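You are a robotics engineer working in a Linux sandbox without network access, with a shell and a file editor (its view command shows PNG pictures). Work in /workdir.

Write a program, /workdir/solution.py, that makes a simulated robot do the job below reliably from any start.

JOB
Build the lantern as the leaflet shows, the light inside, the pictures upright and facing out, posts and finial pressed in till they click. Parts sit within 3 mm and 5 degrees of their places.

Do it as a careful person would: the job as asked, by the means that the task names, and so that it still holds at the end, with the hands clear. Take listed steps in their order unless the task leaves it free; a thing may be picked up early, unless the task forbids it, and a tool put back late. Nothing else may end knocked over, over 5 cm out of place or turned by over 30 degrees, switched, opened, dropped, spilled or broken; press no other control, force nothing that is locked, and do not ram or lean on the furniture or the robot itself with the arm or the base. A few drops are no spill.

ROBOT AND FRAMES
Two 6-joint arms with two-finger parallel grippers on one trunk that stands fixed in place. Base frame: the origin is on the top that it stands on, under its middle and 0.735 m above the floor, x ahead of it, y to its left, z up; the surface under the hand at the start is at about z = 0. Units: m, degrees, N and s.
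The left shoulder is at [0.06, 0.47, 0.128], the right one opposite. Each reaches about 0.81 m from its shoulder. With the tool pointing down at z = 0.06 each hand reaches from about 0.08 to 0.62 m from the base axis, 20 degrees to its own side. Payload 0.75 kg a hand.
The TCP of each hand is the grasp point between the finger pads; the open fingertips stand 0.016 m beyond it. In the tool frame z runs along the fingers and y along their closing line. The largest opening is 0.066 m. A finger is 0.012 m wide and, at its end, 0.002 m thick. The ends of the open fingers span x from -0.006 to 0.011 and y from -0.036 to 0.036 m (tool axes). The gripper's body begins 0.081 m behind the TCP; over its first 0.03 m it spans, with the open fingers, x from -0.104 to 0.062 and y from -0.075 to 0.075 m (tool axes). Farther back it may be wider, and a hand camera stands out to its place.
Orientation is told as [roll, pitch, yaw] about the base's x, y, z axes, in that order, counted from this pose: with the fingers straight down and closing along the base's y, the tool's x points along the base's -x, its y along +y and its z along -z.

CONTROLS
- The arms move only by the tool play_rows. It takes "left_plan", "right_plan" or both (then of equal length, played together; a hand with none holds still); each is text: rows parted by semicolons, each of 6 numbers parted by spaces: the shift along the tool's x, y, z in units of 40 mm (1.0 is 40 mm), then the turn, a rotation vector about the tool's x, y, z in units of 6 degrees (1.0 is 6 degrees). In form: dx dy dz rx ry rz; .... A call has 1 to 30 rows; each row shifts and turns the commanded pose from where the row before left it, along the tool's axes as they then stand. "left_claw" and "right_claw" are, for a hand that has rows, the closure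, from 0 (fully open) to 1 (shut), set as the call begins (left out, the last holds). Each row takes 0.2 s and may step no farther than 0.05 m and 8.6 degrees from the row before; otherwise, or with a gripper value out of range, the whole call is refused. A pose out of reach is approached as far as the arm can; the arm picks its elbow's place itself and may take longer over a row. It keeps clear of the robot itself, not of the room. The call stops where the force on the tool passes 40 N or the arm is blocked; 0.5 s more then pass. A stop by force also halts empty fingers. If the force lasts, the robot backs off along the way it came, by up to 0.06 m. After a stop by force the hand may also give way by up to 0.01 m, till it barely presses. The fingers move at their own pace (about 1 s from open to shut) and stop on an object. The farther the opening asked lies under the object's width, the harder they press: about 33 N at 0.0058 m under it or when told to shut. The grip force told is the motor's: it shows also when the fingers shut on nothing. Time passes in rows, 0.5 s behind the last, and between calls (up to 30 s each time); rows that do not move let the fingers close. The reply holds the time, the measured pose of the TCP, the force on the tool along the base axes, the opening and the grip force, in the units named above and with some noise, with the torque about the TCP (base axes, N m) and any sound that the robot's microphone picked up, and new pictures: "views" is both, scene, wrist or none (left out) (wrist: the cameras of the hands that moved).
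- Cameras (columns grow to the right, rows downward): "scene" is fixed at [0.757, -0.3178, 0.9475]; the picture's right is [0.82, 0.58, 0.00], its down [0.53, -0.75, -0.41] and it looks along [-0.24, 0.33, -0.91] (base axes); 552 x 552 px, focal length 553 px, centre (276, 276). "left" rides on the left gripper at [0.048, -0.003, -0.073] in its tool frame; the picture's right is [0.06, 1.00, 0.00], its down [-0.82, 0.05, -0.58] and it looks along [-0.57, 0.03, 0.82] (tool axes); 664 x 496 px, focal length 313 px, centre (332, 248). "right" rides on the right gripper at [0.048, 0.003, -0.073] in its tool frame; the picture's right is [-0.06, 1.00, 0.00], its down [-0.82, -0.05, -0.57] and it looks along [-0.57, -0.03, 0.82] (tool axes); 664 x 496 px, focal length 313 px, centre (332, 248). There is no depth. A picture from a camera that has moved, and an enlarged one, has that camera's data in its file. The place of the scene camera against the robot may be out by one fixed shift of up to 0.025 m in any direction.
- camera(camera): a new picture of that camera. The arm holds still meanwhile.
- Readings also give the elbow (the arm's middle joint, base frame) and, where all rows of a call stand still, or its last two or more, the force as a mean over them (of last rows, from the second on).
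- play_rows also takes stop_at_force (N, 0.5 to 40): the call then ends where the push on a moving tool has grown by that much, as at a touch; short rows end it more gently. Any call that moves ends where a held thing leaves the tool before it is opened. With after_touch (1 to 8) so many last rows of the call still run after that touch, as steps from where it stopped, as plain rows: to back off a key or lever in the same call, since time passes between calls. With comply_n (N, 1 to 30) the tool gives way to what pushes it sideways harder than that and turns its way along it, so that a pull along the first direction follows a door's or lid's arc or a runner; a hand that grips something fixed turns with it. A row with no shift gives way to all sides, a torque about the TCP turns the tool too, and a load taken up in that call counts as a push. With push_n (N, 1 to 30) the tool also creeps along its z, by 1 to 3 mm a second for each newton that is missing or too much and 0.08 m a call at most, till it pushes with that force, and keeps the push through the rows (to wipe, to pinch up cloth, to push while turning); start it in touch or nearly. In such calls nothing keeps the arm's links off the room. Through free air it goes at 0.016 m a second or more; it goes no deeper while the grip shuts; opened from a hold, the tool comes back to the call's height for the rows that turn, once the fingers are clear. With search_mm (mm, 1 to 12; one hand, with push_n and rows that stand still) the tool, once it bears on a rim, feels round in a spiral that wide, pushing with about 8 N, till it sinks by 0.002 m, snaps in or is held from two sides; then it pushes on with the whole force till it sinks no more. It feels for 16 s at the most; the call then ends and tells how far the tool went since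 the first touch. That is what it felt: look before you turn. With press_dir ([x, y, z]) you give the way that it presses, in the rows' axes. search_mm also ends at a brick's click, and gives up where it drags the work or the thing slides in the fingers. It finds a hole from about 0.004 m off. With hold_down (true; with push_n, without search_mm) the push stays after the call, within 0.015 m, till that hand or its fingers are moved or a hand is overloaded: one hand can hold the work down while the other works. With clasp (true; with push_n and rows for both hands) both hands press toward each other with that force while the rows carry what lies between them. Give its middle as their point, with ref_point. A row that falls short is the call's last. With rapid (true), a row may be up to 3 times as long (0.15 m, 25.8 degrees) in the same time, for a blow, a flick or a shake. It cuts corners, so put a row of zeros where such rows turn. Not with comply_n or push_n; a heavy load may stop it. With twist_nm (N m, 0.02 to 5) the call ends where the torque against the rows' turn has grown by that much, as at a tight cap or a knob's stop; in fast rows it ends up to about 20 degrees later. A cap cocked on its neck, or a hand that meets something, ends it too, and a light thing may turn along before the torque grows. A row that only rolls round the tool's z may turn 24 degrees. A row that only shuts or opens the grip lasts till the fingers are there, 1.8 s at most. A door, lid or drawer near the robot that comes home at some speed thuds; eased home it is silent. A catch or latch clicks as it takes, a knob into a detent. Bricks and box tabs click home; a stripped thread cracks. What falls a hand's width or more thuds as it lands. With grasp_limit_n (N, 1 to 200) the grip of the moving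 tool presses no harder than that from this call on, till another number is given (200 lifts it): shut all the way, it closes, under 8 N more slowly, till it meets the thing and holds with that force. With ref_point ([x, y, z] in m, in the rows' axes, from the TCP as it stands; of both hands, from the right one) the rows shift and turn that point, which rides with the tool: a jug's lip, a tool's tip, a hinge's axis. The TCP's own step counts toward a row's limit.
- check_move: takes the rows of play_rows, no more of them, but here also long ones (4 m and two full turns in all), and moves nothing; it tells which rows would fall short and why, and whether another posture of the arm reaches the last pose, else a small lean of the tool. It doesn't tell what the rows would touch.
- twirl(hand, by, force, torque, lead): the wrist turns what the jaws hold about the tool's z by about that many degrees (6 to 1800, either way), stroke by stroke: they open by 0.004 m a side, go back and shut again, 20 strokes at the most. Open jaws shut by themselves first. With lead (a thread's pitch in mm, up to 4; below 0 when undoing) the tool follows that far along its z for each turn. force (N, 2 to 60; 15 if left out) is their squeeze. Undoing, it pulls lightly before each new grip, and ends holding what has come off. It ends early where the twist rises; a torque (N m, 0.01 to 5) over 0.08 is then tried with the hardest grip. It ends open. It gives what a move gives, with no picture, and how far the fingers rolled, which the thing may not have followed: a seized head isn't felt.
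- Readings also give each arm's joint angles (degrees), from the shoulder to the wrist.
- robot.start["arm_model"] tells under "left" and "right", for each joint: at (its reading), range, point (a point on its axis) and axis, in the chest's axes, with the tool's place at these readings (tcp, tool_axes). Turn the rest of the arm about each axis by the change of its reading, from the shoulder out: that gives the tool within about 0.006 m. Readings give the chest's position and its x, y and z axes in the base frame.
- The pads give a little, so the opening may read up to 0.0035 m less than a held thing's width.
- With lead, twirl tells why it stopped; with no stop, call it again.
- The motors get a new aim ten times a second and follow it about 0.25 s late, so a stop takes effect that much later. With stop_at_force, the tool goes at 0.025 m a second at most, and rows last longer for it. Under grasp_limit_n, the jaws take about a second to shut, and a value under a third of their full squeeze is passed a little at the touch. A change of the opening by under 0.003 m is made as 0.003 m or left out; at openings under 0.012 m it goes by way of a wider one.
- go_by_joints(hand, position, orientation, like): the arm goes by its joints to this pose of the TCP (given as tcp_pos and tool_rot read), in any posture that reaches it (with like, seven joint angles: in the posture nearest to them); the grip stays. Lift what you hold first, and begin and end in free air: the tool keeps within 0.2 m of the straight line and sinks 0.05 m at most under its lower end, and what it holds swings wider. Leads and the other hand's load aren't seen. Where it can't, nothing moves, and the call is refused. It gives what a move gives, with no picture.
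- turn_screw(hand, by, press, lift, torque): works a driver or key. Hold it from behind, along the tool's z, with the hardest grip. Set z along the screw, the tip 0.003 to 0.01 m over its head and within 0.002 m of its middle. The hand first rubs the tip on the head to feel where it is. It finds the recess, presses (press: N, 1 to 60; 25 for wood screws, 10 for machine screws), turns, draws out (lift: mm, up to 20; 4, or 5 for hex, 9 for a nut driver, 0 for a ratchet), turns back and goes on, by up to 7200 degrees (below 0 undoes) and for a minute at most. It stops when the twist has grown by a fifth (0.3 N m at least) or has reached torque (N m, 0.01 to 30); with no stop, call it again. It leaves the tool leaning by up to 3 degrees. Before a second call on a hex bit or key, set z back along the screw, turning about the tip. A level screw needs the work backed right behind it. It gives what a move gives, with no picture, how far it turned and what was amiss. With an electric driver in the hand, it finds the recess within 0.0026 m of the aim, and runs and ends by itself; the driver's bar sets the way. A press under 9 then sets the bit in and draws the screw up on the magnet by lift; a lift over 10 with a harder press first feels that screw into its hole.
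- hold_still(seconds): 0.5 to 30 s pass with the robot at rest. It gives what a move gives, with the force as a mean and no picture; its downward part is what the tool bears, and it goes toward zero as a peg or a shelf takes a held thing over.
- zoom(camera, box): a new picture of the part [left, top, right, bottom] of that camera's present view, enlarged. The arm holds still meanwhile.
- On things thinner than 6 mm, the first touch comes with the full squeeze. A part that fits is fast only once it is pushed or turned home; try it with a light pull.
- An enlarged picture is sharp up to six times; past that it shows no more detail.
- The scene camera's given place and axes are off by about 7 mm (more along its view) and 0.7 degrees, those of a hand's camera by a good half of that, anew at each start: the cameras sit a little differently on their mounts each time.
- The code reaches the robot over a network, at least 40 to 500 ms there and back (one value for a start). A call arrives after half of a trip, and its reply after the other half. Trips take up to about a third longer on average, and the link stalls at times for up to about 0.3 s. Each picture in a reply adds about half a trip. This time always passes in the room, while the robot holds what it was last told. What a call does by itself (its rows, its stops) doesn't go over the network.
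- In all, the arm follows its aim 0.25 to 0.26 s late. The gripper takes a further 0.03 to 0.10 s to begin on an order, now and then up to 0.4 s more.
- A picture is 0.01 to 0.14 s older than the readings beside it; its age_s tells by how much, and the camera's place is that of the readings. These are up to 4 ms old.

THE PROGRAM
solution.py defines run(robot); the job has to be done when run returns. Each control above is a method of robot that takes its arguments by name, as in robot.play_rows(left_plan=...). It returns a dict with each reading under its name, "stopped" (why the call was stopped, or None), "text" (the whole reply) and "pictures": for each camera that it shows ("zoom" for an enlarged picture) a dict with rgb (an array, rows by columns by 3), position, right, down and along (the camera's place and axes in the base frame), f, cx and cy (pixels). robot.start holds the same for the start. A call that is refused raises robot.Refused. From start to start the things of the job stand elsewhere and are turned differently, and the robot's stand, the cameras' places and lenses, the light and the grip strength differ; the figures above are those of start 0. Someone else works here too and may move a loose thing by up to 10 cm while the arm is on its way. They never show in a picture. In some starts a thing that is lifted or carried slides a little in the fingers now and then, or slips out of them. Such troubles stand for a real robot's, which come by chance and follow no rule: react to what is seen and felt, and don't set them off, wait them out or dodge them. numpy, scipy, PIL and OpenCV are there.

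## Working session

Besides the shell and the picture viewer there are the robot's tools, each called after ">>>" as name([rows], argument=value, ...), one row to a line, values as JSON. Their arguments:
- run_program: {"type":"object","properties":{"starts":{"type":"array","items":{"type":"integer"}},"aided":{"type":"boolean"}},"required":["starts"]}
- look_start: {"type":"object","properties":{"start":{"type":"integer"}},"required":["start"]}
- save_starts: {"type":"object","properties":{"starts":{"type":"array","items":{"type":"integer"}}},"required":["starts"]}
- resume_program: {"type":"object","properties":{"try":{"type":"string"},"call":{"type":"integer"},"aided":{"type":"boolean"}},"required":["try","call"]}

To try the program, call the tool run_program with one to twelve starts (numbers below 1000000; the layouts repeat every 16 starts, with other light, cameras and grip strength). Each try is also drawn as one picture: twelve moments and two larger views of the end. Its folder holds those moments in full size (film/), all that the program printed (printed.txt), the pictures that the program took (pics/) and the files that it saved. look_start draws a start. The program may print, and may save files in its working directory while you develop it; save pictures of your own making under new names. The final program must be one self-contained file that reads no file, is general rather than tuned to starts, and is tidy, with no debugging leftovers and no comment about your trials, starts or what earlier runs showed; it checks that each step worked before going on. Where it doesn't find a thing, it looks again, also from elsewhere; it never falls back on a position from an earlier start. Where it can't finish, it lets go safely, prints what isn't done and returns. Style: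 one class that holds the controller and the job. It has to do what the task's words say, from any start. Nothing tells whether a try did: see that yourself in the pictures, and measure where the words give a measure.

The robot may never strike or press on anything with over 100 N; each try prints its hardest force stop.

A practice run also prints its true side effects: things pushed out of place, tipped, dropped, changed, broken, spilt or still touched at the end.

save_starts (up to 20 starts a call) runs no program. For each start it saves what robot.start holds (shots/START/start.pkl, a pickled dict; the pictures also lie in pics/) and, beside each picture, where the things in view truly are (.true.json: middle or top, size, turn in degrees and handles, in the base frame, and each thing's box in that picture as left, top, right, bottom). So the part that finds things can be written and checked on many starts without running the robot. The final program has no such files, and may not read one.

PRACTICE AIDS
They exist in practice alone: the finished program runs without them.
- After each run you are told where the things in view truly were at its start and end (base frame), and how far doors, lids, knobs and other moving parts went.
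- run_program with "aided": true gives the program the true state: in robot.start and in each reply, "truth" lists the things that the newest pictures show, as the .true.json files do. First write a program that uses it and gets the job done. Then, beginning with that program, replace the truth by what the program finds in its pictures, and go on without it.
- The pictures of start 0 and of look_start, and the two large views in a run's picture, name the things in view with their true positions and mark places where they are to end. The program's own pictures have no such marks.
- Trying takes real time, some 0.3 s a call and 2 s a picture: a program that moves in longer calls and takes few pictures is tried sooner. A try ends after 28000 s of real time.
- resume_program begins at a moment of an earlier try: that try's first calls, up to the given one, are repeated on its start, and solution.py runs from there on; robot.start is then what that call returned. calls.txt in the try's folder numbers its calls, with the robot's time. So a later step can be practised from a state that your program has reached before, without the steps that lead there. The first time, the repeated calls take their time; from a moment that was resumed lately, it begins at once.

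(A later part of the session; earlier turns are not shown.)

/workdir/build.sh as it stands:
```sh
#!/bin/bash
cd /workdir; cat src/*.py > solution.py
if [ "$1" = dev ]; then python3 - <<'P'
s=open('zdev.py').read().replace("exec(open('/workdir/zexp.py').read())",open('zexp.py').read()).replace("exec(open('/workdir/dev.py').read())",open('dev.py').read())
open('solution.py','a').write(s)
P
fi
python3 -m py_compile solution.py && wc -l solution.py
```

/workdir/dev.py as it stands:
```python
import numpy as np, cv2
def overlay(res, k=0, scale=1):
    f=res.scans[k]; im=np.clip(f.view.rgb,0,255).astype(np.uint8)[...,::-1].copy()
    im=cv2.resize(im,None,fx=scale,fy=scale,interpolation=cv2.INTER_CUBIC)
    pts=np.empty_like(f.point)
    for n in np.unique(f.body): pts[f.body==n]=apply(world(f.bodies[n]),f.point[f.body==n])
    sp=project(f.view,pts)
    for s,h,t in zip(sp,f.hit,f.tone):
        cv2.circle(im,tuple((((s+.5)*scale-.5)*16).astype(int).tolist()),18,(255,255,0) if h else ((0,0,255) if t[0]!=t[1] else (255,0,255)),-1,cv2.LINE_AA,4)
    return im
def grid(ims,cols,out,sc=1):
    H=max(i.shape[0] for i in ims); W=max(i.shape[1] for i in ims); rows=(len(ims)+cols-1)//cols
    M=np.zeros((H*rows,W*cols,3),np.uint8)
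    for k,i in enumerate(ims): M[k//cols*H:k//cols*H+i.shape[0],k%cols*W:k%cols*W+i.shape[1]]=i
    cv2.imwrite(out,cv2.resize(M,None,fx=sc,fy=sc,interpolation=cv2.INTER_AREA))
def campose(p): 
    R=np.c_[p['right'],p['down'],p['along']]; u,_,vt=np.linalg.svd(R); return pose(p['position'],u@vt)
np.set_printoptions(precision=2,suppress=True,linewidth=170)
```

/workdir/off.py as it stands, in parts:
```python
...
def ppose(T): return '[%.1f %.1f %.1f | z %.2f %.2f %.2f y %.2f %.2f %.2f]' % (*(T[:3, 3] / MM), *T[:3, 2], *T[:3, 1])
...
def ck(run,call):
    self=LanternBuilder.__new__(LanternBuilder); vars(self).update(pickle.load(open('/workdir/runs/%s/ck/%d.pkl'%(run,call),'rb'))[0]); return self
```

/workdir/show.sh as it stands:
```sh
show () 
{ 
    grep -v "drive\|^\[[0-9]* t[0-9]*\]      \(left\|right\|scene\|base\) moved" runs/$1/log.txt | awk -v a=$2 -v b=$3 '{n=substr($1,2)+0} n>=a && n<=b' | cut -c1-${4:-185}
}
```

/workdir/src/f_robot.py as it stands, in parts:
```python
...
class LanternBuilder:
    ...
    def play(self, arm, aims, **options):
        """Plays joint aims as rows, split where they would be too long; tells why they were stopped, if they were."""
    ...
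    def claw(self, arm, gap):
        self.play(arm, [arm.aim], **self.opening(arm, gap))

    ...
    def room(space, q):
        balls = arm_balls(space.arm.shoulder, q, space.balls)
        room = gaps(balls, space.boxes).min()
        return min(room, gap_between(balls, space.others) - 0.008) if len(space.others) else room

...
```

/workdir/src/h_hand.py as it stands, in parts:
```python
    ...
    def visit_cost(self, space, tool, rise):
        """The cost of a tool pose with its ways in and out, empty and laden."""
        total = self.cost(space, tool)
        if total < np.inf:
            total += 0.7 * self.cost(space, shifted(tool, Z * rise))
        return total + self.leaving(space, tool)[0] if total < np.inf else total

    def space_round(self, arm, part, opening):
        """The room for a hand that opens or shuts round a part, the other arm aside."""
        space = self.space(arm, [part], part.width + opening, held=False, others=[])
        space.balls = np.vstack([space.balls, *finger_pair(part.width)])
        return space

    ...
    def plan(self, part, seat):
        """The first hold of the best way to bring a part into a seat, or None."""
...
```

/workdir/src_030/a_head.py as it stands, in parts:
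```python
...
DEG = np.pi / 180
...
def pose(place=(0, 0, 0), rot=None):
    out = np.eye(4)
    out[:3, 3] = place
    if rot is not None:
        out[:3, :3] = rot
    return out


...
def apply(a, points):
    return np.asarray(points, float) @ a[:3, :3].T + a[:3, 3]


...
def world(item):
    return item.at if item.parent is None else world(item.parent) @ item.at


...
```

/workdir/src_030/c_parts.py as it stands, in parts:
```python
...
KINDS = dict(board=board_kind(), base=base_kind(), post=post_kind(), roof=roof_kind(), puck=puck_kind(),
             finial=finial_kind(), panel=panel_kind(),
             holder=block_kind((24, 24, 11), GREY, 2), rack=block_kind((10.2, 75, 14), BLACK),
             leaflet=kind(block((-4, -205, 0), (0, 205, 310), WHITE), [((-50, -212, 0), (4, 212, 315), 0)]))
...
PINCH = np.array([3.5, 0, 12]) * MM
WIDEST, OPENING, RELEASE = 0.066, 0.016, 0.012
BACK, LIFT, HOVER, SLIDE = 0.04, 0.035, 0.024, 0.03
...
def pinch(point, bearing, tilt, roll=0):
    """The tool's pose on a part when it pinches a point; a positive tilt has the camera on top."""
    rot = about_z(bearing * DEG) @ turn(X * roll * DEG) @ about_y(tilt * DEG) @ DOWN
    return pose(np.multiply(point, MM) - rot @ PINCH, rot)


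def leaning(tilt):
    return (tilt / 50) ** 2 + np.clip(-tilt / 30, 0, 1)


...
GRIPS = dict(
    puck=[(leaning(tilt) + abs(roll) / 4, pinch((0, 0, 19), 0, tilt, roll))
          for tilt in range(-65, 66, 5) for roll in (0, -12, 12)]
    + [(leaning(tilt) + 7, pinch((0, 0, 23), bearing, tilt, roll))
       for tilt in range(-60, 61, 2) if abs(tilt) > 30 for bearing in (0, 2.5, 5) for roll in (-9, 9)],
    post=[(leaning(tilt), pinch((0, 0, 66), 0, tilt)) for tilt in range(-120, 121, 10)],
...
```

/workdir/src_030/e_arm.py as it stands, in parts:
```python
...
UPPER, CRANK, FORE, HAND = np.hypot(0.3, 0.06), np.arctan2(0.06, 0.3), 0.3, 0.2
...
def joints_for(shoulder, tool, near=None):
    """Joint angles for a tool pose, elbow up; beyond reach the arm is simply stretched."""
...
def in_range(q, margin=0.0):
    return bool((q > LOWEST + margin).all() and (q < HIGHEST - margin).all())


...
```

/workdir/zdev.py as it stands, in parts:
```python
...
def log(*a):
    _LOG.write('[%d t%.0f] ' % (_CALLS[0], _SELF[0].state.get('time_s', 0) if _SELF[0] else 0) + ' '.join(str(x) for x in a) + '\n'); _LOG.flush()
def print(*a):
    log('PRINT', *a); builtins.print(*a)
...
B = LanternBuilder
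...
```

```bash
cd /workdir && . ./show.sh; grep -n "Setback" runs/030_start6[013]/log.txt; n=$(grep "Setback" runs/030_start60/log.txt | head -1 | sed 's/\[\([0-9]*\) .*/\1/'); show 030_start60 $((n-48)) $((n+45)) 150 | grep -v "> land\|> glide\|glance"
```

```text
runs/030_start60/log.txt:997:[540 t843] PRINT Setback: the roof caught on the rim.
runs/030_start61/log.txt:66:[46 t72] PRINT Setback: the puck is not where it was.
runs/030_start61/log.txt:1065:[586 t829] PRINT Setback: no grip brings the finial to its place.
runs/030_start63/log.txt:1077:[596 t775] PRINT Setback: no grip brings the finial to its place.
[492 t768]   claw left 15.0 -> 14.8 0.0
[496 t771] measure #100 left:0.88/438 right:0.87/428 scene:0.90/554 lantern 0.89/1018
[496 t771]      panel moved (0.1 0.7 0.2 | 0.4 0.1 -0.0) sd (0.4 0.2 0.1 | 0.2 0.3 0.2) sup 0.98/98 [468.5 -35.4 29.1 | z 0.00 -0.01 1.00 y -1.00 -0.0
[496 t771]    SEATED (0.7 -0.1 0.2 | 0.1 -0.4 -0.0)
[499 t771] > keep_in_reach
[499 t771]   plan finial left 12.2 relay
[502 t771] CHECKPOINT roof 502
[502 t771] =========== INSTALL roof [0.0 0.0 80.0 | z 0.00 0.00 1.00 y 0.00 1.00 0.00]
[502 t771]   plan roof right 0.2 
[502 t771] > take right roof [6.4 3.7 41.1 | z -0.30 -0.17 -0.94 y -0.50 0.87 -0.00]
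[502 t771] > reach_for right roof [6.4 3.7 41.1 | z -0.30 -0.17 -0.94 y -0.50 0.87 -0.00]
[502 t771] > travel right [492.4 -347.2 89.2 | z -0.21 -0.26 -0.94 y -0.77 0.64 -0.00] right_claw=0.3939
[505 t791] measure #101 right:0.92/227 scene:0.96/160 lantern 0.00/0
[505 t791]      roof moved (-0.0 -0.3 0.1 | -0.0 0.2 -0.0) sd (0.2 0.1 0.5 | 0.2 0.2 0.1) sup 0.91/220 [479.5 -363.7 10.5 | z -0.00 -0.00 1.00 y -0.35
[508 t794] measure #102 right:0.92/210 scene:0.94/141 lantern 0.00/0
[508 t794]      roof moved (-0.0 0.1 -0.0 | -0.0 0.0 -0.0) sd (0.2 0.1 0.4 | 0.2 0.2 0.1) sup 0.89/224 [479.5 -363.7 10.4 | z -0.00 -0.00 1.00 y -0.35
[511 t799]   claw right 0.0 -> 23.0 33.2
[514 t802] measure #103 right:0.93/223 scene:0.91/118 lantern 0.00/0
[514 t802]      roof moved (0.2 -0.1 0.0 | 0.1 -0.0 0.0) sd (0.1 0.1 0.1 | 0.2 0.1 0.1) sup 0.90/226 [479.1 -363.2 45.7 | z -0.00 -0.00 1.00 y -0.35 0
[514 t802]   plan roof right 0.0 
[514 t802] > carry right [0.0 0.0 80.0 | z -0.00 0.00 1.00 y 0.00 -1.00 -0.00]
[514 t802] > watch left [469.1 -74.2 115.9] [[462.8 -78.1 182.0 | z 0.30 0.18 -0.94 y 0.51 -0.86 0.00],[462.8 -78.0 158.0 | z 0.30 0.18 -0.94 y 0.51 -
[514 t802] > travel left [474.2 82.7 217.7 | z -0.00 -0.75 -0.67 y 1.00 -0.00 0.00]
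[517 t810] measure #104 left:0.90/252 lantern 0.86/150
[517 t810] > travel right [462.8 -78.1 182.0 | z 0.30 0.18 -0.94 y 0.51 -0.86 0.00]
[522 t820] measure #105 left:0.94/344 right:0.89/329 scene:0.91/322 lantern 0.95/276
[522 t820]      roof moved (0.1 -0.0 -0.1 | -0.0 0.0 -0.0) sd (0.1 0.1 0.1 | 0.1 0.1 0.1) sup 0.95/326 [467.1 -76.2 135.0 | z 0.01 0.01 1.00 y 0.01 -1
[522 t820]    carry (1.9 1.9 26.1 | 0.6 -0.7 -0.4)
[522 t820] > enter right [[0.0 0.0 91.0 | z -0.00 0.00 1.00 y 0.00 -1.00 -0.00],[0.0 0.0 89.0 | z -0.00 0.00 1.00 y 0.00 -1.00 -0.00],[0.0 0.0 87.0 | 
[526 t825] measure #106 left:0.95/312 right:0.88/317 scene:0.90/308 lantern 0.96/233
[526 t825]      roof moved (0.0 0.0 -0.0 | -0.0 -0.0 0.0) sd (0.1 0.1 0.1 | 0.1 0.1 0.1) sup 0.91/310 [469.5 -74.6 120.4 | z -0.00 -0.01 1.00 y 0.02 -
[526 t825]    MISS (-0.5 0.3 0.5 | -0.3 0.0 -0.1)
[530 t830] measure #107 left:0.91/317 right:0.88/316 scene:0.90/309 lantern 0.94/236
[530 t830]      roof moved (0.0 0.0 -0.0 | -0.0 0.0 -0.0) sd (0.1 0.1 0.1 | 0.1 0.1 0.1) sup 0.90/313 [470.1 -74.3 120.1 | z -0.00 -0.00 1.00 y 0.02 -
[530 t830]    MISS (-1.1 0.1 0.2 | -0.0 0.2 0.0)
[534 t835] measure #108 left:0.95/306 right:0.87/317 scene:0.89/322 lantern 0.94/222
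[534 t835]      roof moved (-0.0 -0.0 0.0 | -0.1 0.1 0.0) sd (0.1 0.1 0.1 | 0.1 0.1 0.1) sup 0.91/328 [469.8 -74.9 117.9 | z -0.00 0.00 1.00 y 0.02 -1
[534 t835]    MISS (-0.8 0.6 -2.0 | 0.2 0.1 -0.2)
[535 t841] > press right [2]
[540 t843] measure #109 left:0.96/297 right:0.88/328 scene:0.91/295 lantern 0.97/208
[540 t843]      roof moved (-0.9 0.1 0.9 | 1.4 -1.0 -4.0) sd (0.1 0.1 0.1 | 0.1 0.1 0.1) sup 0.94/319 [470.1 -73.5 115.9 | z -0.00 0.00 1.00 y 0.09 -1
[540 t843]    IN (-1.0 -0.7 7.0 | 0.1 -0.0 4.2)
[540 t843] PRINT Setback: the roof caught on the rim.
[540 t843] > recover
[541 t848] > travel left [359.9 470.0 257.9 | z 0.00 0.00 -1.00 y 0.00 1.00 0.00]
[544 t854] CHECKPOINT roof 544
[544 t854] =========== INSTALL roof [0.0 0.0 80.0 | z 0.00 0.00 1.00 y 0.00 1.00 0.00]
[544 t854]   plan roof right 1.4 
[544 t854] > carry right [0.0 0.0 80.0 | z -0.00 0.00 1.00 y -0.00 -1.00 -0.00]
[544 t854] > watch left [469.1 -74.2 115.9] [[462.4 -77.8 182.9 | z 0.32 0.17 -0.93 y 0.45 -0.89 -0.00],[462.5 -77.8 158.9 | z 0.32 0.17 -0.93 y 0.45 
[544 t854] > travel left [474.2 82.7 217.7 | z -0.00 -0.75 -0.67 y 1.00 -0.00 0.00]
[547 t862] measure #110 left:0.89/283 lantern 0.85/164
[547 t862] > travel right [462.4 -77.8 182.9 | z 0.32 0.17 -0.93 y 0.45 -0.89 -0.00]
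[551 t864] measure #111 left:0.91/357 right:0.89/347 scene:0.91/344 lantern 0.93/303
[551 t864]      roof moved (-0.0 0.0 0.0 | 0.0 0.0 -0.1) sd (0.1 0.1 0.1 | 0.1 0.1 0.1) sup 0.93/344 [469.1 -73.5 142.4 | z -0.01 -0.00 1.00 y 0.02 -1
[551 t864]    carry (-0.1 -0.8 33.5 | -0.2 0.5 0.1)
[551 t864] > enter right [[0.0 0.0 91.0 | z -0.00 0.00 1.00 y -0.00 -1.00 -0.00],[0.0 0.0 89.0 | z -0.00 0.00 1.00 y -0.00 -1.00 -0.00],[0.0 0.0 87.0 
[555 t869] measure #112 left:0.94/309 right:0.88/312 scene:0.90/332 lantern 0.97/231
[555 t869]      roof moved (0.0 -0.0 -0.0 | -0.1 -0.0 -0.0) sd (0.1 0.1 0.1 | 0.1 0.1 0.1) sup 0.91/334 [468.8 -73.7 120.4 | z -0.00 -0.00 1.00 y 0.02
[555 t869]    MISS (0.3 -0.5 0.5 | 0.0 0.0 -0.2)
[559 t874] measure #113 left:0.97/310 right:0.89/308 scene:0.90/330 lantern 0.97/230
[559 t874]      roof moved (-0.0 0.0 0.0 | 0.0 0.0 -0.0) sd (0.1 0.1 0.1 | 0.1 0.1 0.1) sup 0.94/328 [470.1 -74.2 120.4 | z 0.00 0.00 1.00 y 0.02 -1.0
[559 t874]    MISS (-1.0 0.1 0.4 | 0.2 -0.1 -0.1)
[563 t878] measure #114 left:0.95/312 right:0.88/316 scene:0.90/319 lantern 0.96/237
[563 t878]      roof moved (0.0 -0.0 -0.0 | 0.0 -0.0 -0.0) sd (0.1 0.1 0.1 | 0.1 0.1 0.1) sup 0.94/318 [468.6 -74.6 122.0 | z -0.00 -0.00 1.00 y 0.02 
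[563 t878]    MISS (0.5 0.3 2.1 | 0.0 -0.1 0.0)
[564 t884] > press right [2]
[569 t887] measure #115 left:0.92/306 right:0.86/276 scene:0.92/310 lantern 0.89/230
[569 t887]      roof moved (0.0 -0.1 0.0 | 0.2 0.1 -0.0) sd (0.1 0.1 0.1 | 0.1 0.1 0.1) sup 0.96/284 [468.2 -74.3 108.8 | z -0.00 0.00 1.00 y 0.02 -1.
[569 t887]    IN (0.8 0.1 -0.1 | 0.1 0.0 -0.0)
[569 t887] > let_go right base
[571 t892]   claw right 36.0 -> 35.8 0.0
[575 t894] measure #116 left:0.97/271 right:0.90/309 scene:0.91/315 lantern 0.98/478
[575 t894]      roof moved (-0.6 -0.3 -0.1 | -0.1 0.0 0.0) sd (0.1 0.1 0.1 | 0.1 0.1 0.1) sup 0.99/286 [468.3 -74.5 108.8 | z -0.00 0.00 1.00 y 0.02 -
[575 t894]    SEATED (0.6 0.3 -0.1 | 0.1 -0.0 0.0)
[577 t894] CHECKPOINT finial 577
[577 t894] =========== INSTALL finial [0.0 0.0 118.0 | z 0.00 0.00 1.00 y 0.00 1.00 0.00]
[577 t894]   plan finial left 12.2 relay
[577 t894] > take left finial [-11.4 0.0 4.0 | z 0.77 -0.00 0.64 y -0.00 1.00 -0.00]
[577 t894] > reach_for left finial [-11.4 0.0 4.0 | z 0.77 -0.00 0.64 y -0.00 1.00 -0.00]
[577 t894] > travel left [578.2 120.1 62.4 | z 0.62 -0.18 -0.76 y 0.28 0.96 -0.00] left_claw=0.4848
[580 t910] measure #117 left:0.88/196 scene:0.86/196 lantern 0.00/0
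[580 t910]      finial moved (0.4 -0.1 -0.5 | -0.1 -0.4 0.0) sd (0.3 0.2 0.3 | 0.4 1.3 1.0) sup 0.97/52 [599.7 113.8 19.9 | z 0.96 -0.28 0.01 y 0.28 0
[583 t913] measure #118 left:0.89/179 scene:0.85/211 lantern 0.00/0
[583 t913]      finial moved (-0.0 -0.0 -0.0 | -0.0 -0.0 0.0) sd (0.2 0.2 0.3 | 0.2 0.8 0.7) sup 0.92/51 [599.7 113.8 19.9 | z 0.96 -0.28 0.01 y 0.28 
```

```bash
cd /workdir && . ./show.sh; for r in 61 63; do grep "plan finial\|Setback" runs/030_start$r/log.txt | cut -c1-120; done; show 030_start61 42 62 150 | grep -v "> land\|> glide\|glance" | head -30; show 030_start63 596 640 150 | grep -v "> land\|> glide\|glance" | head -50
```

```text
[46 t72] PRINT Setback: the puck is not where it was.
[105 t167]   plan finial left 8.5 
[523 t725]   plan finial left 8.5 
[573 t800]   plan finial left 8.5 
[586 t829]   plan finial None
[586 t829] PRINT Setback: no grip brings the finial to its place.
[590 t851]   plan finial left 2.7 
[82 t114]   plan finial left 6.2 
[536 t696]   plan finial left 6.2 
[582 t752]   plan finial left 6.2 
[596 t775]   plan finial None
[596 t775] PRINT Setback: no grip brings the finial to its place.
[600 t797]   plan finial left 3.2 
[42 t53] recognise #11 finial 2 [0.52 0.11 0.02] 0.91 [514.4 105.9 19.8 | z 0.98 0.21 -0.01 y -0.21 0.98 0.00]
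[42 t53] CHECKPOINT puck 42
[42 t53] =========== INSTALL puck [-0.0 -0.0 -10.0 | z 0.00 0.00 1.00 y 0.00 1.00 0.00]
[42 t53]   plan puck right 1.8 
[42 t53] > take right puck [-8.3 -3.5 27.6 | z 0.46 0.19 -0.87 y 0.38 -0.92 -0.00]
[42 t53] > reach_for right puck [-8.3 -3.5 27.6 | z 0.46 0.19 -0.87 y 0.38 -0.92 -0.00]
[42 t53] > travel right [556.6 -90.9 74.5 | z 0.41 0.22 -0.88 y 0.46 -0.89 -0.01] right_claw=0.09091
[46 t72]    WIDE puck 1 0.15
[46 t72] measure #12 right:0.85/258 scene:0.87/324 lantern 0.97/131
[46 t72]      puck moved (0.6 -4.5 -6.8 | 2.8 6.6 -0.2) sd (1.4 1.3 1.8 | 4.6 4.4 0.2) sup 0.15/77 [580.7 -82.5 4.4 | z 0.15 -0.04 0.99 y -0.08 1.00 0
[46 t72] PRINT Setback: the puck is not where it was.
[46 t72] > recover
[46 t72] > travel left [360.0 469.8 257.9 | z 0.00 0.00 -1.00 y 0.00 1.00 0.00]
[47 t78] > travel right [360.0 -470.2 257.9 | z 0.00 0.00 -1.00 y 0.00 1.00 0.00]
[52 t87] > spot puck <generator object LanternBuilder.search_views at 0x7fab42320040>
[55 t87] recognise #13 puck 1 [ 0.57 -0.14  0.03] 0.98 [563.5 -143.0 11.0 | z -0.01 0.02 1.00 y 0.00 1.00 -0.02]
[55 t87] > study puck
[55 t87] > watch right [ 563.3 -142.6   31. ]
[55 t87] > travel right [422.7 -146.7 155.3 | z 0.62 0.00 -0.79 y 0.00 1.00 0.00]
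[58 t97] measure #14 right:0.93/366 lantern 0.89/73
[60 t97] recognise #15 puck 2 [ 0.56 -0.14  0.03] 0.89 [563.0 -143.2 11.4 | z 0.04 0.01 1.00 y -0.09 1.00 -0.01]
[60 t97] CHECKPOINT puck 60
[60 t97] =========== INSTALL puck [-0.0 -0.0 -10.0 | z 0.00 0.00 1.00 y 0.00 1.00 0.00]
[60 t97]   plan puck right 2.3 
[60 t97] > take right puck [-3.2 -5.6 29.7 | z 0.13 0.22 -0.97 y 0.87 -0.50 -0.00]
[60 t97] > reach_for right puck [-3.2 -5.6 29.7 | z 0.13 0.22 -0.97 y 0.87 -0.50 -0.00]
[60 t97] > travel right [558.4 -157.9 80.1 | z 0.07 0.23 -0.97 y 0.91 -0.42 -0.03] right_claw=0.09091
[596 t775] measure #118 left:0.97/182 scene:1.00/186 lantern 0.00/0
[596 t775]      finial moved (1.3 0.1 -0.3 | 0.0 -1.8 -0.8) sd (0.3 0.2 0.6 | 0.0 1.6 0.6) sup 0.98/64 [558.7 232.4 52.3 | z 0.44 -0.90 -0.02 y 0.90 0
[596 t775]   plan finial None
[596 t775] PRINT Setback: no grip brings the finial to its place.
[596 t775] > recover
[597 t785] > travel right [360.1 -469.9 257.9 | z 0.00 0.00 -1.00 y 0.00 1.00 0.00]
[600 t797] CHECKPOINT finial 600
[600 t797] =========== INSTALL finial [0.0 0.0 118.0 | z 0.00 0.00 1.00 y 0.00 1.00 0.00]
[600 t797]   plan finial left 3.2 
[600 t797] > carry left [0.0 0.0 118.0 | z 0.00 -0.00 1.00 y 0.99 -0.13 0.00]
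[600 t797] > watch right [463.4 -78.5 156.1] [[464.7 -68.8 184.4 | z -0.13 -0.99 0.03 y -0.99 0.13 -0.01],[464.7 -68.8 160.4 | z -0.13 -0.99 0.03 y -0
[600 t797] > travel right [429.8 -181.1 199.1 | z 0.18 0.90 -0.40 y 0.21 0.37 0.91]
[603 t805] measure #119 right:0.91/158 lantern 0.90/118
[603 t805] > travel left [464.7 -68.8 184.4 | z -0.13 -0.99 0.03 y -0.99 0.13 -0.01]
[607 t811] measure #120 left:0.96/78 right:0.98/197 scene:0.92/231 lantern 0.94/278
[607 t811]      finial moved (-2.3 -0.0 0.5 | -0.1 -4.3 0.0) sd (0.2 0.1 0.3 | 0.0 1.0 0.5) sup 0.95/117 [462.6 -79.9 177.9 | z -0.02 -0.08 1.00 y 0.9
[607 t811]    carry (2.1 -0.8 30.8 | 0.3 4.6 -0.0)
[607 t811] > enter left [[0.0 0.0 131.0 | z 0.00 -0.00 1.00 y 0.99 -0.13 0.00],[0.0 0.0 129.0 | z 0.00 -0.00 1.00 y 0.99 -0.13 0.00],[0.0 0.0 127.0 | 
[611 t815] measure #121 left:0.90/67 right:0.96/205 scene:0.88/266 lantern 0.89/320
[611 t815]      finial moved (-0.0 -0.0 -0.3 | -0.0 -2.1 0.2) sd (0.2 0.1 0.2 | 0.1 0.9 0.5) sup 0.90/122 [465.3 -77.3 160.7 | z -0.02 -0.03 1.00 y 0.
[611 t815]    MISS (-0.8 1.5 0.6 | 0.6 1.9 0.2)
[615 t819] measure #122 left:0.96/67 right:0.96/201 scene:0.87/263 lantern 0.90/319
[615 t819]      finial moved (-0.0 0.0 -0.0 | -0.0 -0.5 0.1) sd (0.2 0.1 0.2 | 0.1 0.9 0.4) sup 0.91/120 [463.2 -78.3 159.1 | z -0.01 -0.01 1.00 y 0.9
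[615 t819]    MISS (0.4 -0.4 -1.0 | 0.1 0.8 -0.1)
[616 t824] > press left [2]
[621 t826] measure #123 left:0.90/48 right:0.93/197 scene:0.87/272 lantern 0.89/325
[621 t826]      finial moved (-0.1 -0.0 -0.0 | -0.0 -0.6 0.0) sd (0.2 0.2 0.4 | 0.1 1.2 0.6) sup 0.84/102 [463.7 -77.1 150.9 | z -0.00 0.00 1.00 y 0.9
[621 t826]    IN (-0.4 -0.1 3.8 | 0.0 0.0 -0.1)
[621 t826] > press left [6]
[626 t830] measure #124 left:0.91/47 right:0.95/196 scene:0.88/277 lantern 0.89/329
[626 t830]      finial moved (-0.0 -0.0 0.0 | -0.0 -0.1 0.1) sd (0.2 0.2 0.3 | 0.1 1.2 0.6) sup 0.90/102 [463.7 -77.6 150.4 | z -0.00 -0.00 1.00 y 0.9
[626 t830]    IN (-0.1 0.0 3.4 | 0.1 0.4 0.0)
[626 t830] > press left [12]
[631 t834] measure #125 left:0.92/44 right:0.90/190 scene:0.90/276 lantern 0.86/320
[631 t834]      finial moved (-0.0 -0.0 0.0 | -0.0 0.0 0.0) sd (0.2 0.2 0.3 | 0.1 1.2 0.6) sup 0.94/109 [464.1 -79.3 148.3 | z -0.01 -0.02 1.00 y 0.99
[631 t834]    IN (0.6 0.3 1.2 | 0.1 1.4 0.1)
[631 t834] > press left range(12, 21, 4)
[635 t840] > let_go left base
[637 t842]   claw left 30.0 -> 30.6 0.1
```

```bash
cd /workdir && cat t8.py; cat > t25.py <<'EOF'
exec(open('off.py').read())
import os
for d in sorted(glob.glob('runs/030_start*')+glob.glob('runs/029_start*'))[int(sys.argv[1])::2]:
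    run=d.split('/')[1]
    s=ck(run,sorted(int(f[:-4]) for f in os.listdir('runs/%s/ck'%run))[0]); s.things=[t for t in s.things]
    for p in (s.puck,s.roof,s.finial): vars(p).update(KINDS[p.name])
    out=run+' L%d'%(int(run[-2:])%16)
    for z in (19,16):
        GRIPS['puck']=[(leaning(tilt) + abs(roll) / 4, pinch((0, 0, z if roll else 19), 0, tilt, roll)) for tilt in range(-65, 66, 5) for roll in (0, -12, 12)]+GRIPS['puck'][81:]
        for s.daring in (0,.002,.004):
            h=s.plan(s.puck,pose(-Z*.01))
            if h: break
        g=h and h.grip
        out+=' | '+('None' if h is None else '%s %.1f dare%d %s z%.0f roll%.0f'%(h.arm.name,h.cost,s.daring*1000,'relay' if h.then is not None else '',apply(g,PINCH)[2]*1000,np.arcsin(g[2,1])/DEG))
    print(out,flush=True)
EOF
export OMP_NUM_THREADS=1 OPENBLAS_NUM_THREADS=1; (timeout 560 python3 t25.py 0 > v/a.txt 2>&1 &  timeout 560 python3 t25.py 1 > v/b.txt 2>&1; wait); cat v/a.txt v/b.txt | sort
```

```text
exec(open('off.py').read())
def desc(h):
    if h is None: return 'NONE'
    if isinstance(h,np.ndarray): return 'stage%s'%(h[:2,3]*1000).round()
    g=h.grip; p=apply(g,PINCH)/MM
    s='%s%+d@%d,%d%s'%(h.arm.name[0],round(np.arctan2(-g[1,2],-g[2,2])/DEG) if abs(g[0,1])>.9 else round(np.arctan2(-g[0,2],-g[2,2])/DEG),round(p[1]),round(p[2]),'^' if g[2,0]>0 else 'v')
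    return s+('>'+desc(h.then) if getattr(h,'then',None) is not None else '')
if __name__=='__main__':
  for n in map(int,sys.argv[1:]):
    self=fake(n); print(n,'y0',self.board.at[1,3])
    for parts,seats in self.steps():
        parts,seats=list(parts),list(seats)
        while parts:
            t=time.time(); k,part=self.next_pair(parts,seats)
            h=self.plan(part,seats[k]); print('  ',part.name,(part.at[:2,3]*1000).round(),'->',(seats[k][:2,3]*1000).round(),desc(h),h and round(h.cost,1),'%.0fs'%(time.time()-t))
            part.parent,part.at=self.base,seats.pop(k); parts=[p for p in parts if p is not part]
029_start47 L15 | right 7.9 dare0 relay z19 roll0 | right 7.9 dare0 relay z19 roll0
029_start48 L0 | right 2.1 dare0  z19 roll0 | right 2.1 dare0  z19 roll0
029_start49 L1 | left 10.7 dare0  z19 roll0 | left 10.7 dare0  z19 roll0
029_start50 L2 | right 6.4 dare0  z19 roll0 | right 6.4 dare0  z19 roll0
029_start51 L3 | right 2.1 dare0  z19 roll0 | right 2.1 dare0  z19 roll0
029_start52 L4 | right 3.6 dare0  z19 roll0 | right 3.6 dare0  z19 roll0
029_start53 L5 | right 0.8 dare0  z19 roll0 | right 0.8 dare0  z19 roll0
029_start54 L6 | right 1.6 dare0  z19 roll0 | right 1.6 dare0  z19 roll0
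029_start55 L7 | right 2.0 dare0  z19 roll0 | right 2.0 dare0  z19 roll0
029_start56 L8 | right 1.0 dare0  z19 roll0 | right 1.0 dare0  z19 roll0
029_start57 L9 | right 1.0 dare0  z19 roll0 | right 1.0 dare0  z19 roll0
029_start58 L10 | right 1.0 dare0  z19 roll0 | right 1.0 dare0  z19 roll0
030_start59 L11 | left 12.9 dare2 relay z19 roll-12 | left 19.6 dare2 relay z23 roll9
030_start60 L12 | left 2.1 dare0  z19 roll0 | left 2.1 dare0  z19 roll0
030_start61 L13 | right 1.8 dare0  z19 roll0 | right 1.8 dare0  z19 roll0
030_start62 L14 | left 2.2 dare0  z19 roll0 | left 2.2 dare0  z19 roll0
030_start63 L15 | right 8.0 dare0 relay z19 roll0 | right 8.0 dare0 relay z19 roll0
030_start64 L0 | right 1.9 dare0  z19 roll0 | right 1.9 dare0  z19 roll0
030_start65 L1 | left 19.5 dare0 relay z23 roll-9 | left 19.5 dare0 relay z23 roll-9
030_start66 L2 | right 6.6 dare0  z19 roll0 | right 6.6 dare0  z19 roll0
030_start67 L3 | right 2.1 dare0  z19 roll0 | right 2.1 dare0  z19 roll0
030_start68 L4 | right 3.8 dare0  z19 roll0 | right 3.8 dare0  z19 roll0
030_start69 L5 | right 0.8 dare0  z19 roll0 | right 0.8 dare0  z19 roll0
030_start71 L7 | right 2.1 dare0  z19 roll0 | right 2.1 dare0  z19 roll0
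```

```bash
cd /workdir && cat > t26.py <<'EOF'
exec(open('off.py').read())
import os
for run in sys.argv[1:]:
    s=ck(run,sorted(int(f[:-4]) for f in os.listdir('runs/%s/ck'%run))[0])
    for p in (s.puck,s.roof,s.finial): vars(p).update(KINDS[p.name])
    print(run,ppose(world(s.puck)))
    arm=s.arms[0]; part=s.puck; s.daring=0.004
    for opening in (OPENING,0.010):
      sp=s.space_round(arm,part,opening); rows=[]
      for roll in (-15,-12,-9,-6,-3,0,3,6,9,12,15):
        for z in (15,17,19,21):
            best=None
            for tilt in range(-70,71,2):
                for b in np.arange(0,360,3):
                    T=world(part)@pinch((0,0,z),b,tilt,roll)
                    if T[0,2]<0.1: continue
                    wr=np.linalg.norm(T[:3,3]-HAND*T[:3,2]-arm.shoulder)
                    if wr>.603: continue
                    q=joints_for(arm.shoulder,T)
                    if not in_range(q) or wr<.57: continue
                    r=s.room(sp,q)
                    if best is None or r>best[0]: best=(r,tilt,b,wr,s.visit_cost(sp,T,LIFT))
            if best and z==19 or best and best[0]>0.003: rows.append('r%d z%d: room %.1f t%d b%d wr%.0f c%.1f'%(roll,z,best[0]*1000,best[1],best[2],best[3]*1000,best[4]))
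      print(' opening',opening); print('\n'.join('   '+r for r in rows),flush=True)
EOF
export OMP_NUM_THREADS=1 OPENBLAS_NUM_THREADS=1; (timeout 560 python3 t26.py 030_start59 > v/a.txt 2>&1 &  timeout 560 python3 t26.py 030_start65 > v/b.txt 2>&1; wait); cat v/a.txt v/b.txt
```

```text
030_start59 [604.7 100.8 11.1 | z 0.02 -0.04 1.00 y 0.00 1.00 0.04]
 opening 0.016
   r-15 z15: room 3.3 t-16 b3 wr599 cinf
   r-15 z17: room 5.3 t-16 b3 wr600 cinf
   r-15 z19: room 7.3 t-16 b3 wr600 cinf
   r-15 z21: room 8.4 t-18 b0 wr595 cinf
   r-12 z15: room 4.7 t-18 b0 wr600 cinf
   r-12 z17: room 4.9 t-20 b0 wr595 cinf
   r-12 z19: room 5.3 t-20 b357 wr595 cinf
   r-12 z21: room 5.4 t-20 b357 wr595 cinf
   r-9 z17: room 4.0 t-20 b357 wr600 cinf
   r-9 z19: room 4.0 t-20 b354 wr600 cinf
   r-9 z21: room 4.1 t-22 b357 wr595 cinf
   r-6 z19: room 2.9 t-22 b357 wr600 cinf
   r-3 z19: room 1.0 t-24 b357 wr600 cinf
   r0 z19: room 0.9 t-26 b354 wr597 cinf
   r3 z19: room 1.3 t-26 b351 wr600 cinf
   r6 z19: room 1.2 t-28 b351 wr598 cinf
   r9 z19: room 2.3 t-28 b348 wr599 cinf
   r12 z19: room 0.8 t-30 b348 wr597 cinf
   r15 z15: room 3.4 t14 b180 wr600 cinf
   r15 z17: room 3.0 t16 b180 wr595 cinf
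   r15 z19: room 3.9 t16 b180 wr595 cinf
   r15 z21: room 3.8 t16 b180 wr595 cinf
 opening 0.01
   r-15 z15: room 4.0 t-16 b0 wr600 cinf
   r-15 z17: room 6.0 t-16 b0 wr600 cinf
   r-15 z19: room 7.3 t-16 b3 wr600 cinf
   r-15 z21: room 8.4 t-18 b0 wr595 cinf
   r-12 z15: room 5.2 t-18 b0 wr600 cinf
   r-12 z17: room 4.9 t-20 b0 wr595 cinf
   r-12 z19: room 5.3 t-20 b357 wr595 cinf
   r-12 z21: room 5.4 t-20 b357 wr595 cinf
   r-9 z17: room 4.0 t-20 b357 wr600 cinf
   r-9 z19: room 4.0 t-20 b354 wr600 cinf
   r-9 z21: room 4.1 t-22 b357 wr595 cinf
   r-6 z19: room 2.9 t-22 b357 wr600 cinf
   r-3 z19: room 1.0 t-24 b357 wr600 cinf
   r0 z19: room 0.9 t-26 b354 wr597 cinf
   r3 z19: room 1.3 t-26 b351 wr600 cinf
   r6 z19: room 1.0 t-28 b351 wr598 cinf
   r9 z19: room 2.3 t-28 b348 wr599 cinf
   r12 z19: room 0.8 t-30 b348 wr597 cinf
   r15 z15: room 3.8 t14 b180 wr600 cinf
   r15 z17: room 3.0 t16 b180 wr595 cinf
   r15 z19: room 3.9 t16 b180 wr595 cinf
   r15 z21: room 3.8 t16 b180 wr595 cinf
030_start65 [645.9 46.2 -0.0 | z 0.01 -0.02 1.00 y 0.00 1.00 0.02]
 opening 0.016
   r-15 z17: room 3.3 t-42 b321 wr594 cinf
   r-15 z19: room 5.3 t-42 b318 wr598 cinf
   r-15 z21: room 7.3 t-42 b318 wr598 cinf
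   r-12 z17: room 3.9 t-42 b315 wr600 cinf
   r-12 z19: room 5.2 t-42 b315 wr600 cinf
   r-12 z21: room 6.6 t-42 b315 wr600 cinf
   r-9 z17: room 3.2 t-42 b315 wr598 cinf
   r-9 z19: room 4.1 t-42 b315 wr598 cinf
   r-9 z21: room 5.1 t-42 b315 wr598 cinf
   r-6 z19: room 1.5 t-42 b315 wr596 cinf
   r-3 z19: room 1.4 t-42 b312 wr597 cinf
   r0 z19: room -1.6 t-42 b309 wr597 cinf
   r3 z19: room -2.7 t-44 b315 wr585 cinf
   r6 z19: room -2.2 t-40 b306 wr599 cinf
   r9 z19: room -3.7 t40 b174 wr599 cinf
   r12 z19: room -1.1 t38 b174 wr599 cinf
   r15 z19: room -0.3 t38 b177 wr596 cinf
 opening 0.01
   r-15 z17: room 4.0 t-42 b318 wr598 cinf
   r-15 z19: room 6.0 t-42 b318 wr598 cinf
   r-15 z21: room 8.0 t-42 b318 wr598 cinf
   r-12 z17: room 3.9 t-42 b315 wr600 cinf
   r-12 z19: room 5.2 t-42 b315 wr600 cinf
   r-12 z21: room 6.6 t-42 b315 wr600 cinf
   r-9 z17: room 3.2 t-42 b315 wr598 cinf
   r-9 z19: room 4.1 t-42 b315 wr598 cinf
   r-9 z21: room 5.1 t-42 b315 wr598 cinf
   r-6 z19: room 1.5 t-42 b315 wr596 cinf
   r-3 z19: room 1.4 t-42 b312 wr597 cinf
   r0 z19: room -1.6 t-42 b309 wr597 cinf
   r3 z19: room -2.7 t-44 b315 wr585 cinf
   r6 z19: room -2.2 t-40 b306 wr599 cinf
   r9 z19: room -3.7 t40 b174 wr599 cinf
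   r12 z19: room -1.1 t38 b174 wr599 cinf
   r15 z19: room -0.3 t38 b177 wr596 cinf
```

```bash
cd /workdir && cat zexp_full.py > zexp.py && cat >> zexp.py <<'EOF'
# forced drops, to test the recovery
_S=int(os.getcwd().split('start')[-1]); _MODE=[('post',1,'lift'),('post',3,'over'),('puck',1,'lift'),('finial',9,'lift'),('panel',2,'lift'),('finial',9,'over')][_S%6]; _DONE=[0]
def _drop(self,arm,when):
    part=arm.held
    if _DONE[0] or part is None or part.name!=_MODE[0] or when!=_MODE[2]: return
    if part.name=='finial' and not self.roof.seated: return
    if part.name in('post','panel') and sum(p.seated for p in self.parts if p.name==part.name)+1<_MODE[1]: return
    _DONE[0]=1; log('DROP',part.name,when); builtins.print('DROP',part.name,when)
    self.claw(arm,part.width+.012); self.play(arm,[arm.aim]*3); self.claw(arm,0)
_lift=B.lift
def _l(self,arm): _lift(self,arm); _drop(self,arm,'lift')
B.lift=_l
_gauge=B.gauge
def _g(self,arm,at): _drop(self,arm,'over'); return _gauge(self,arm,at)
B.gauge=_g
EOF
./build.sh dev
```

```text
2195 solution.py
```

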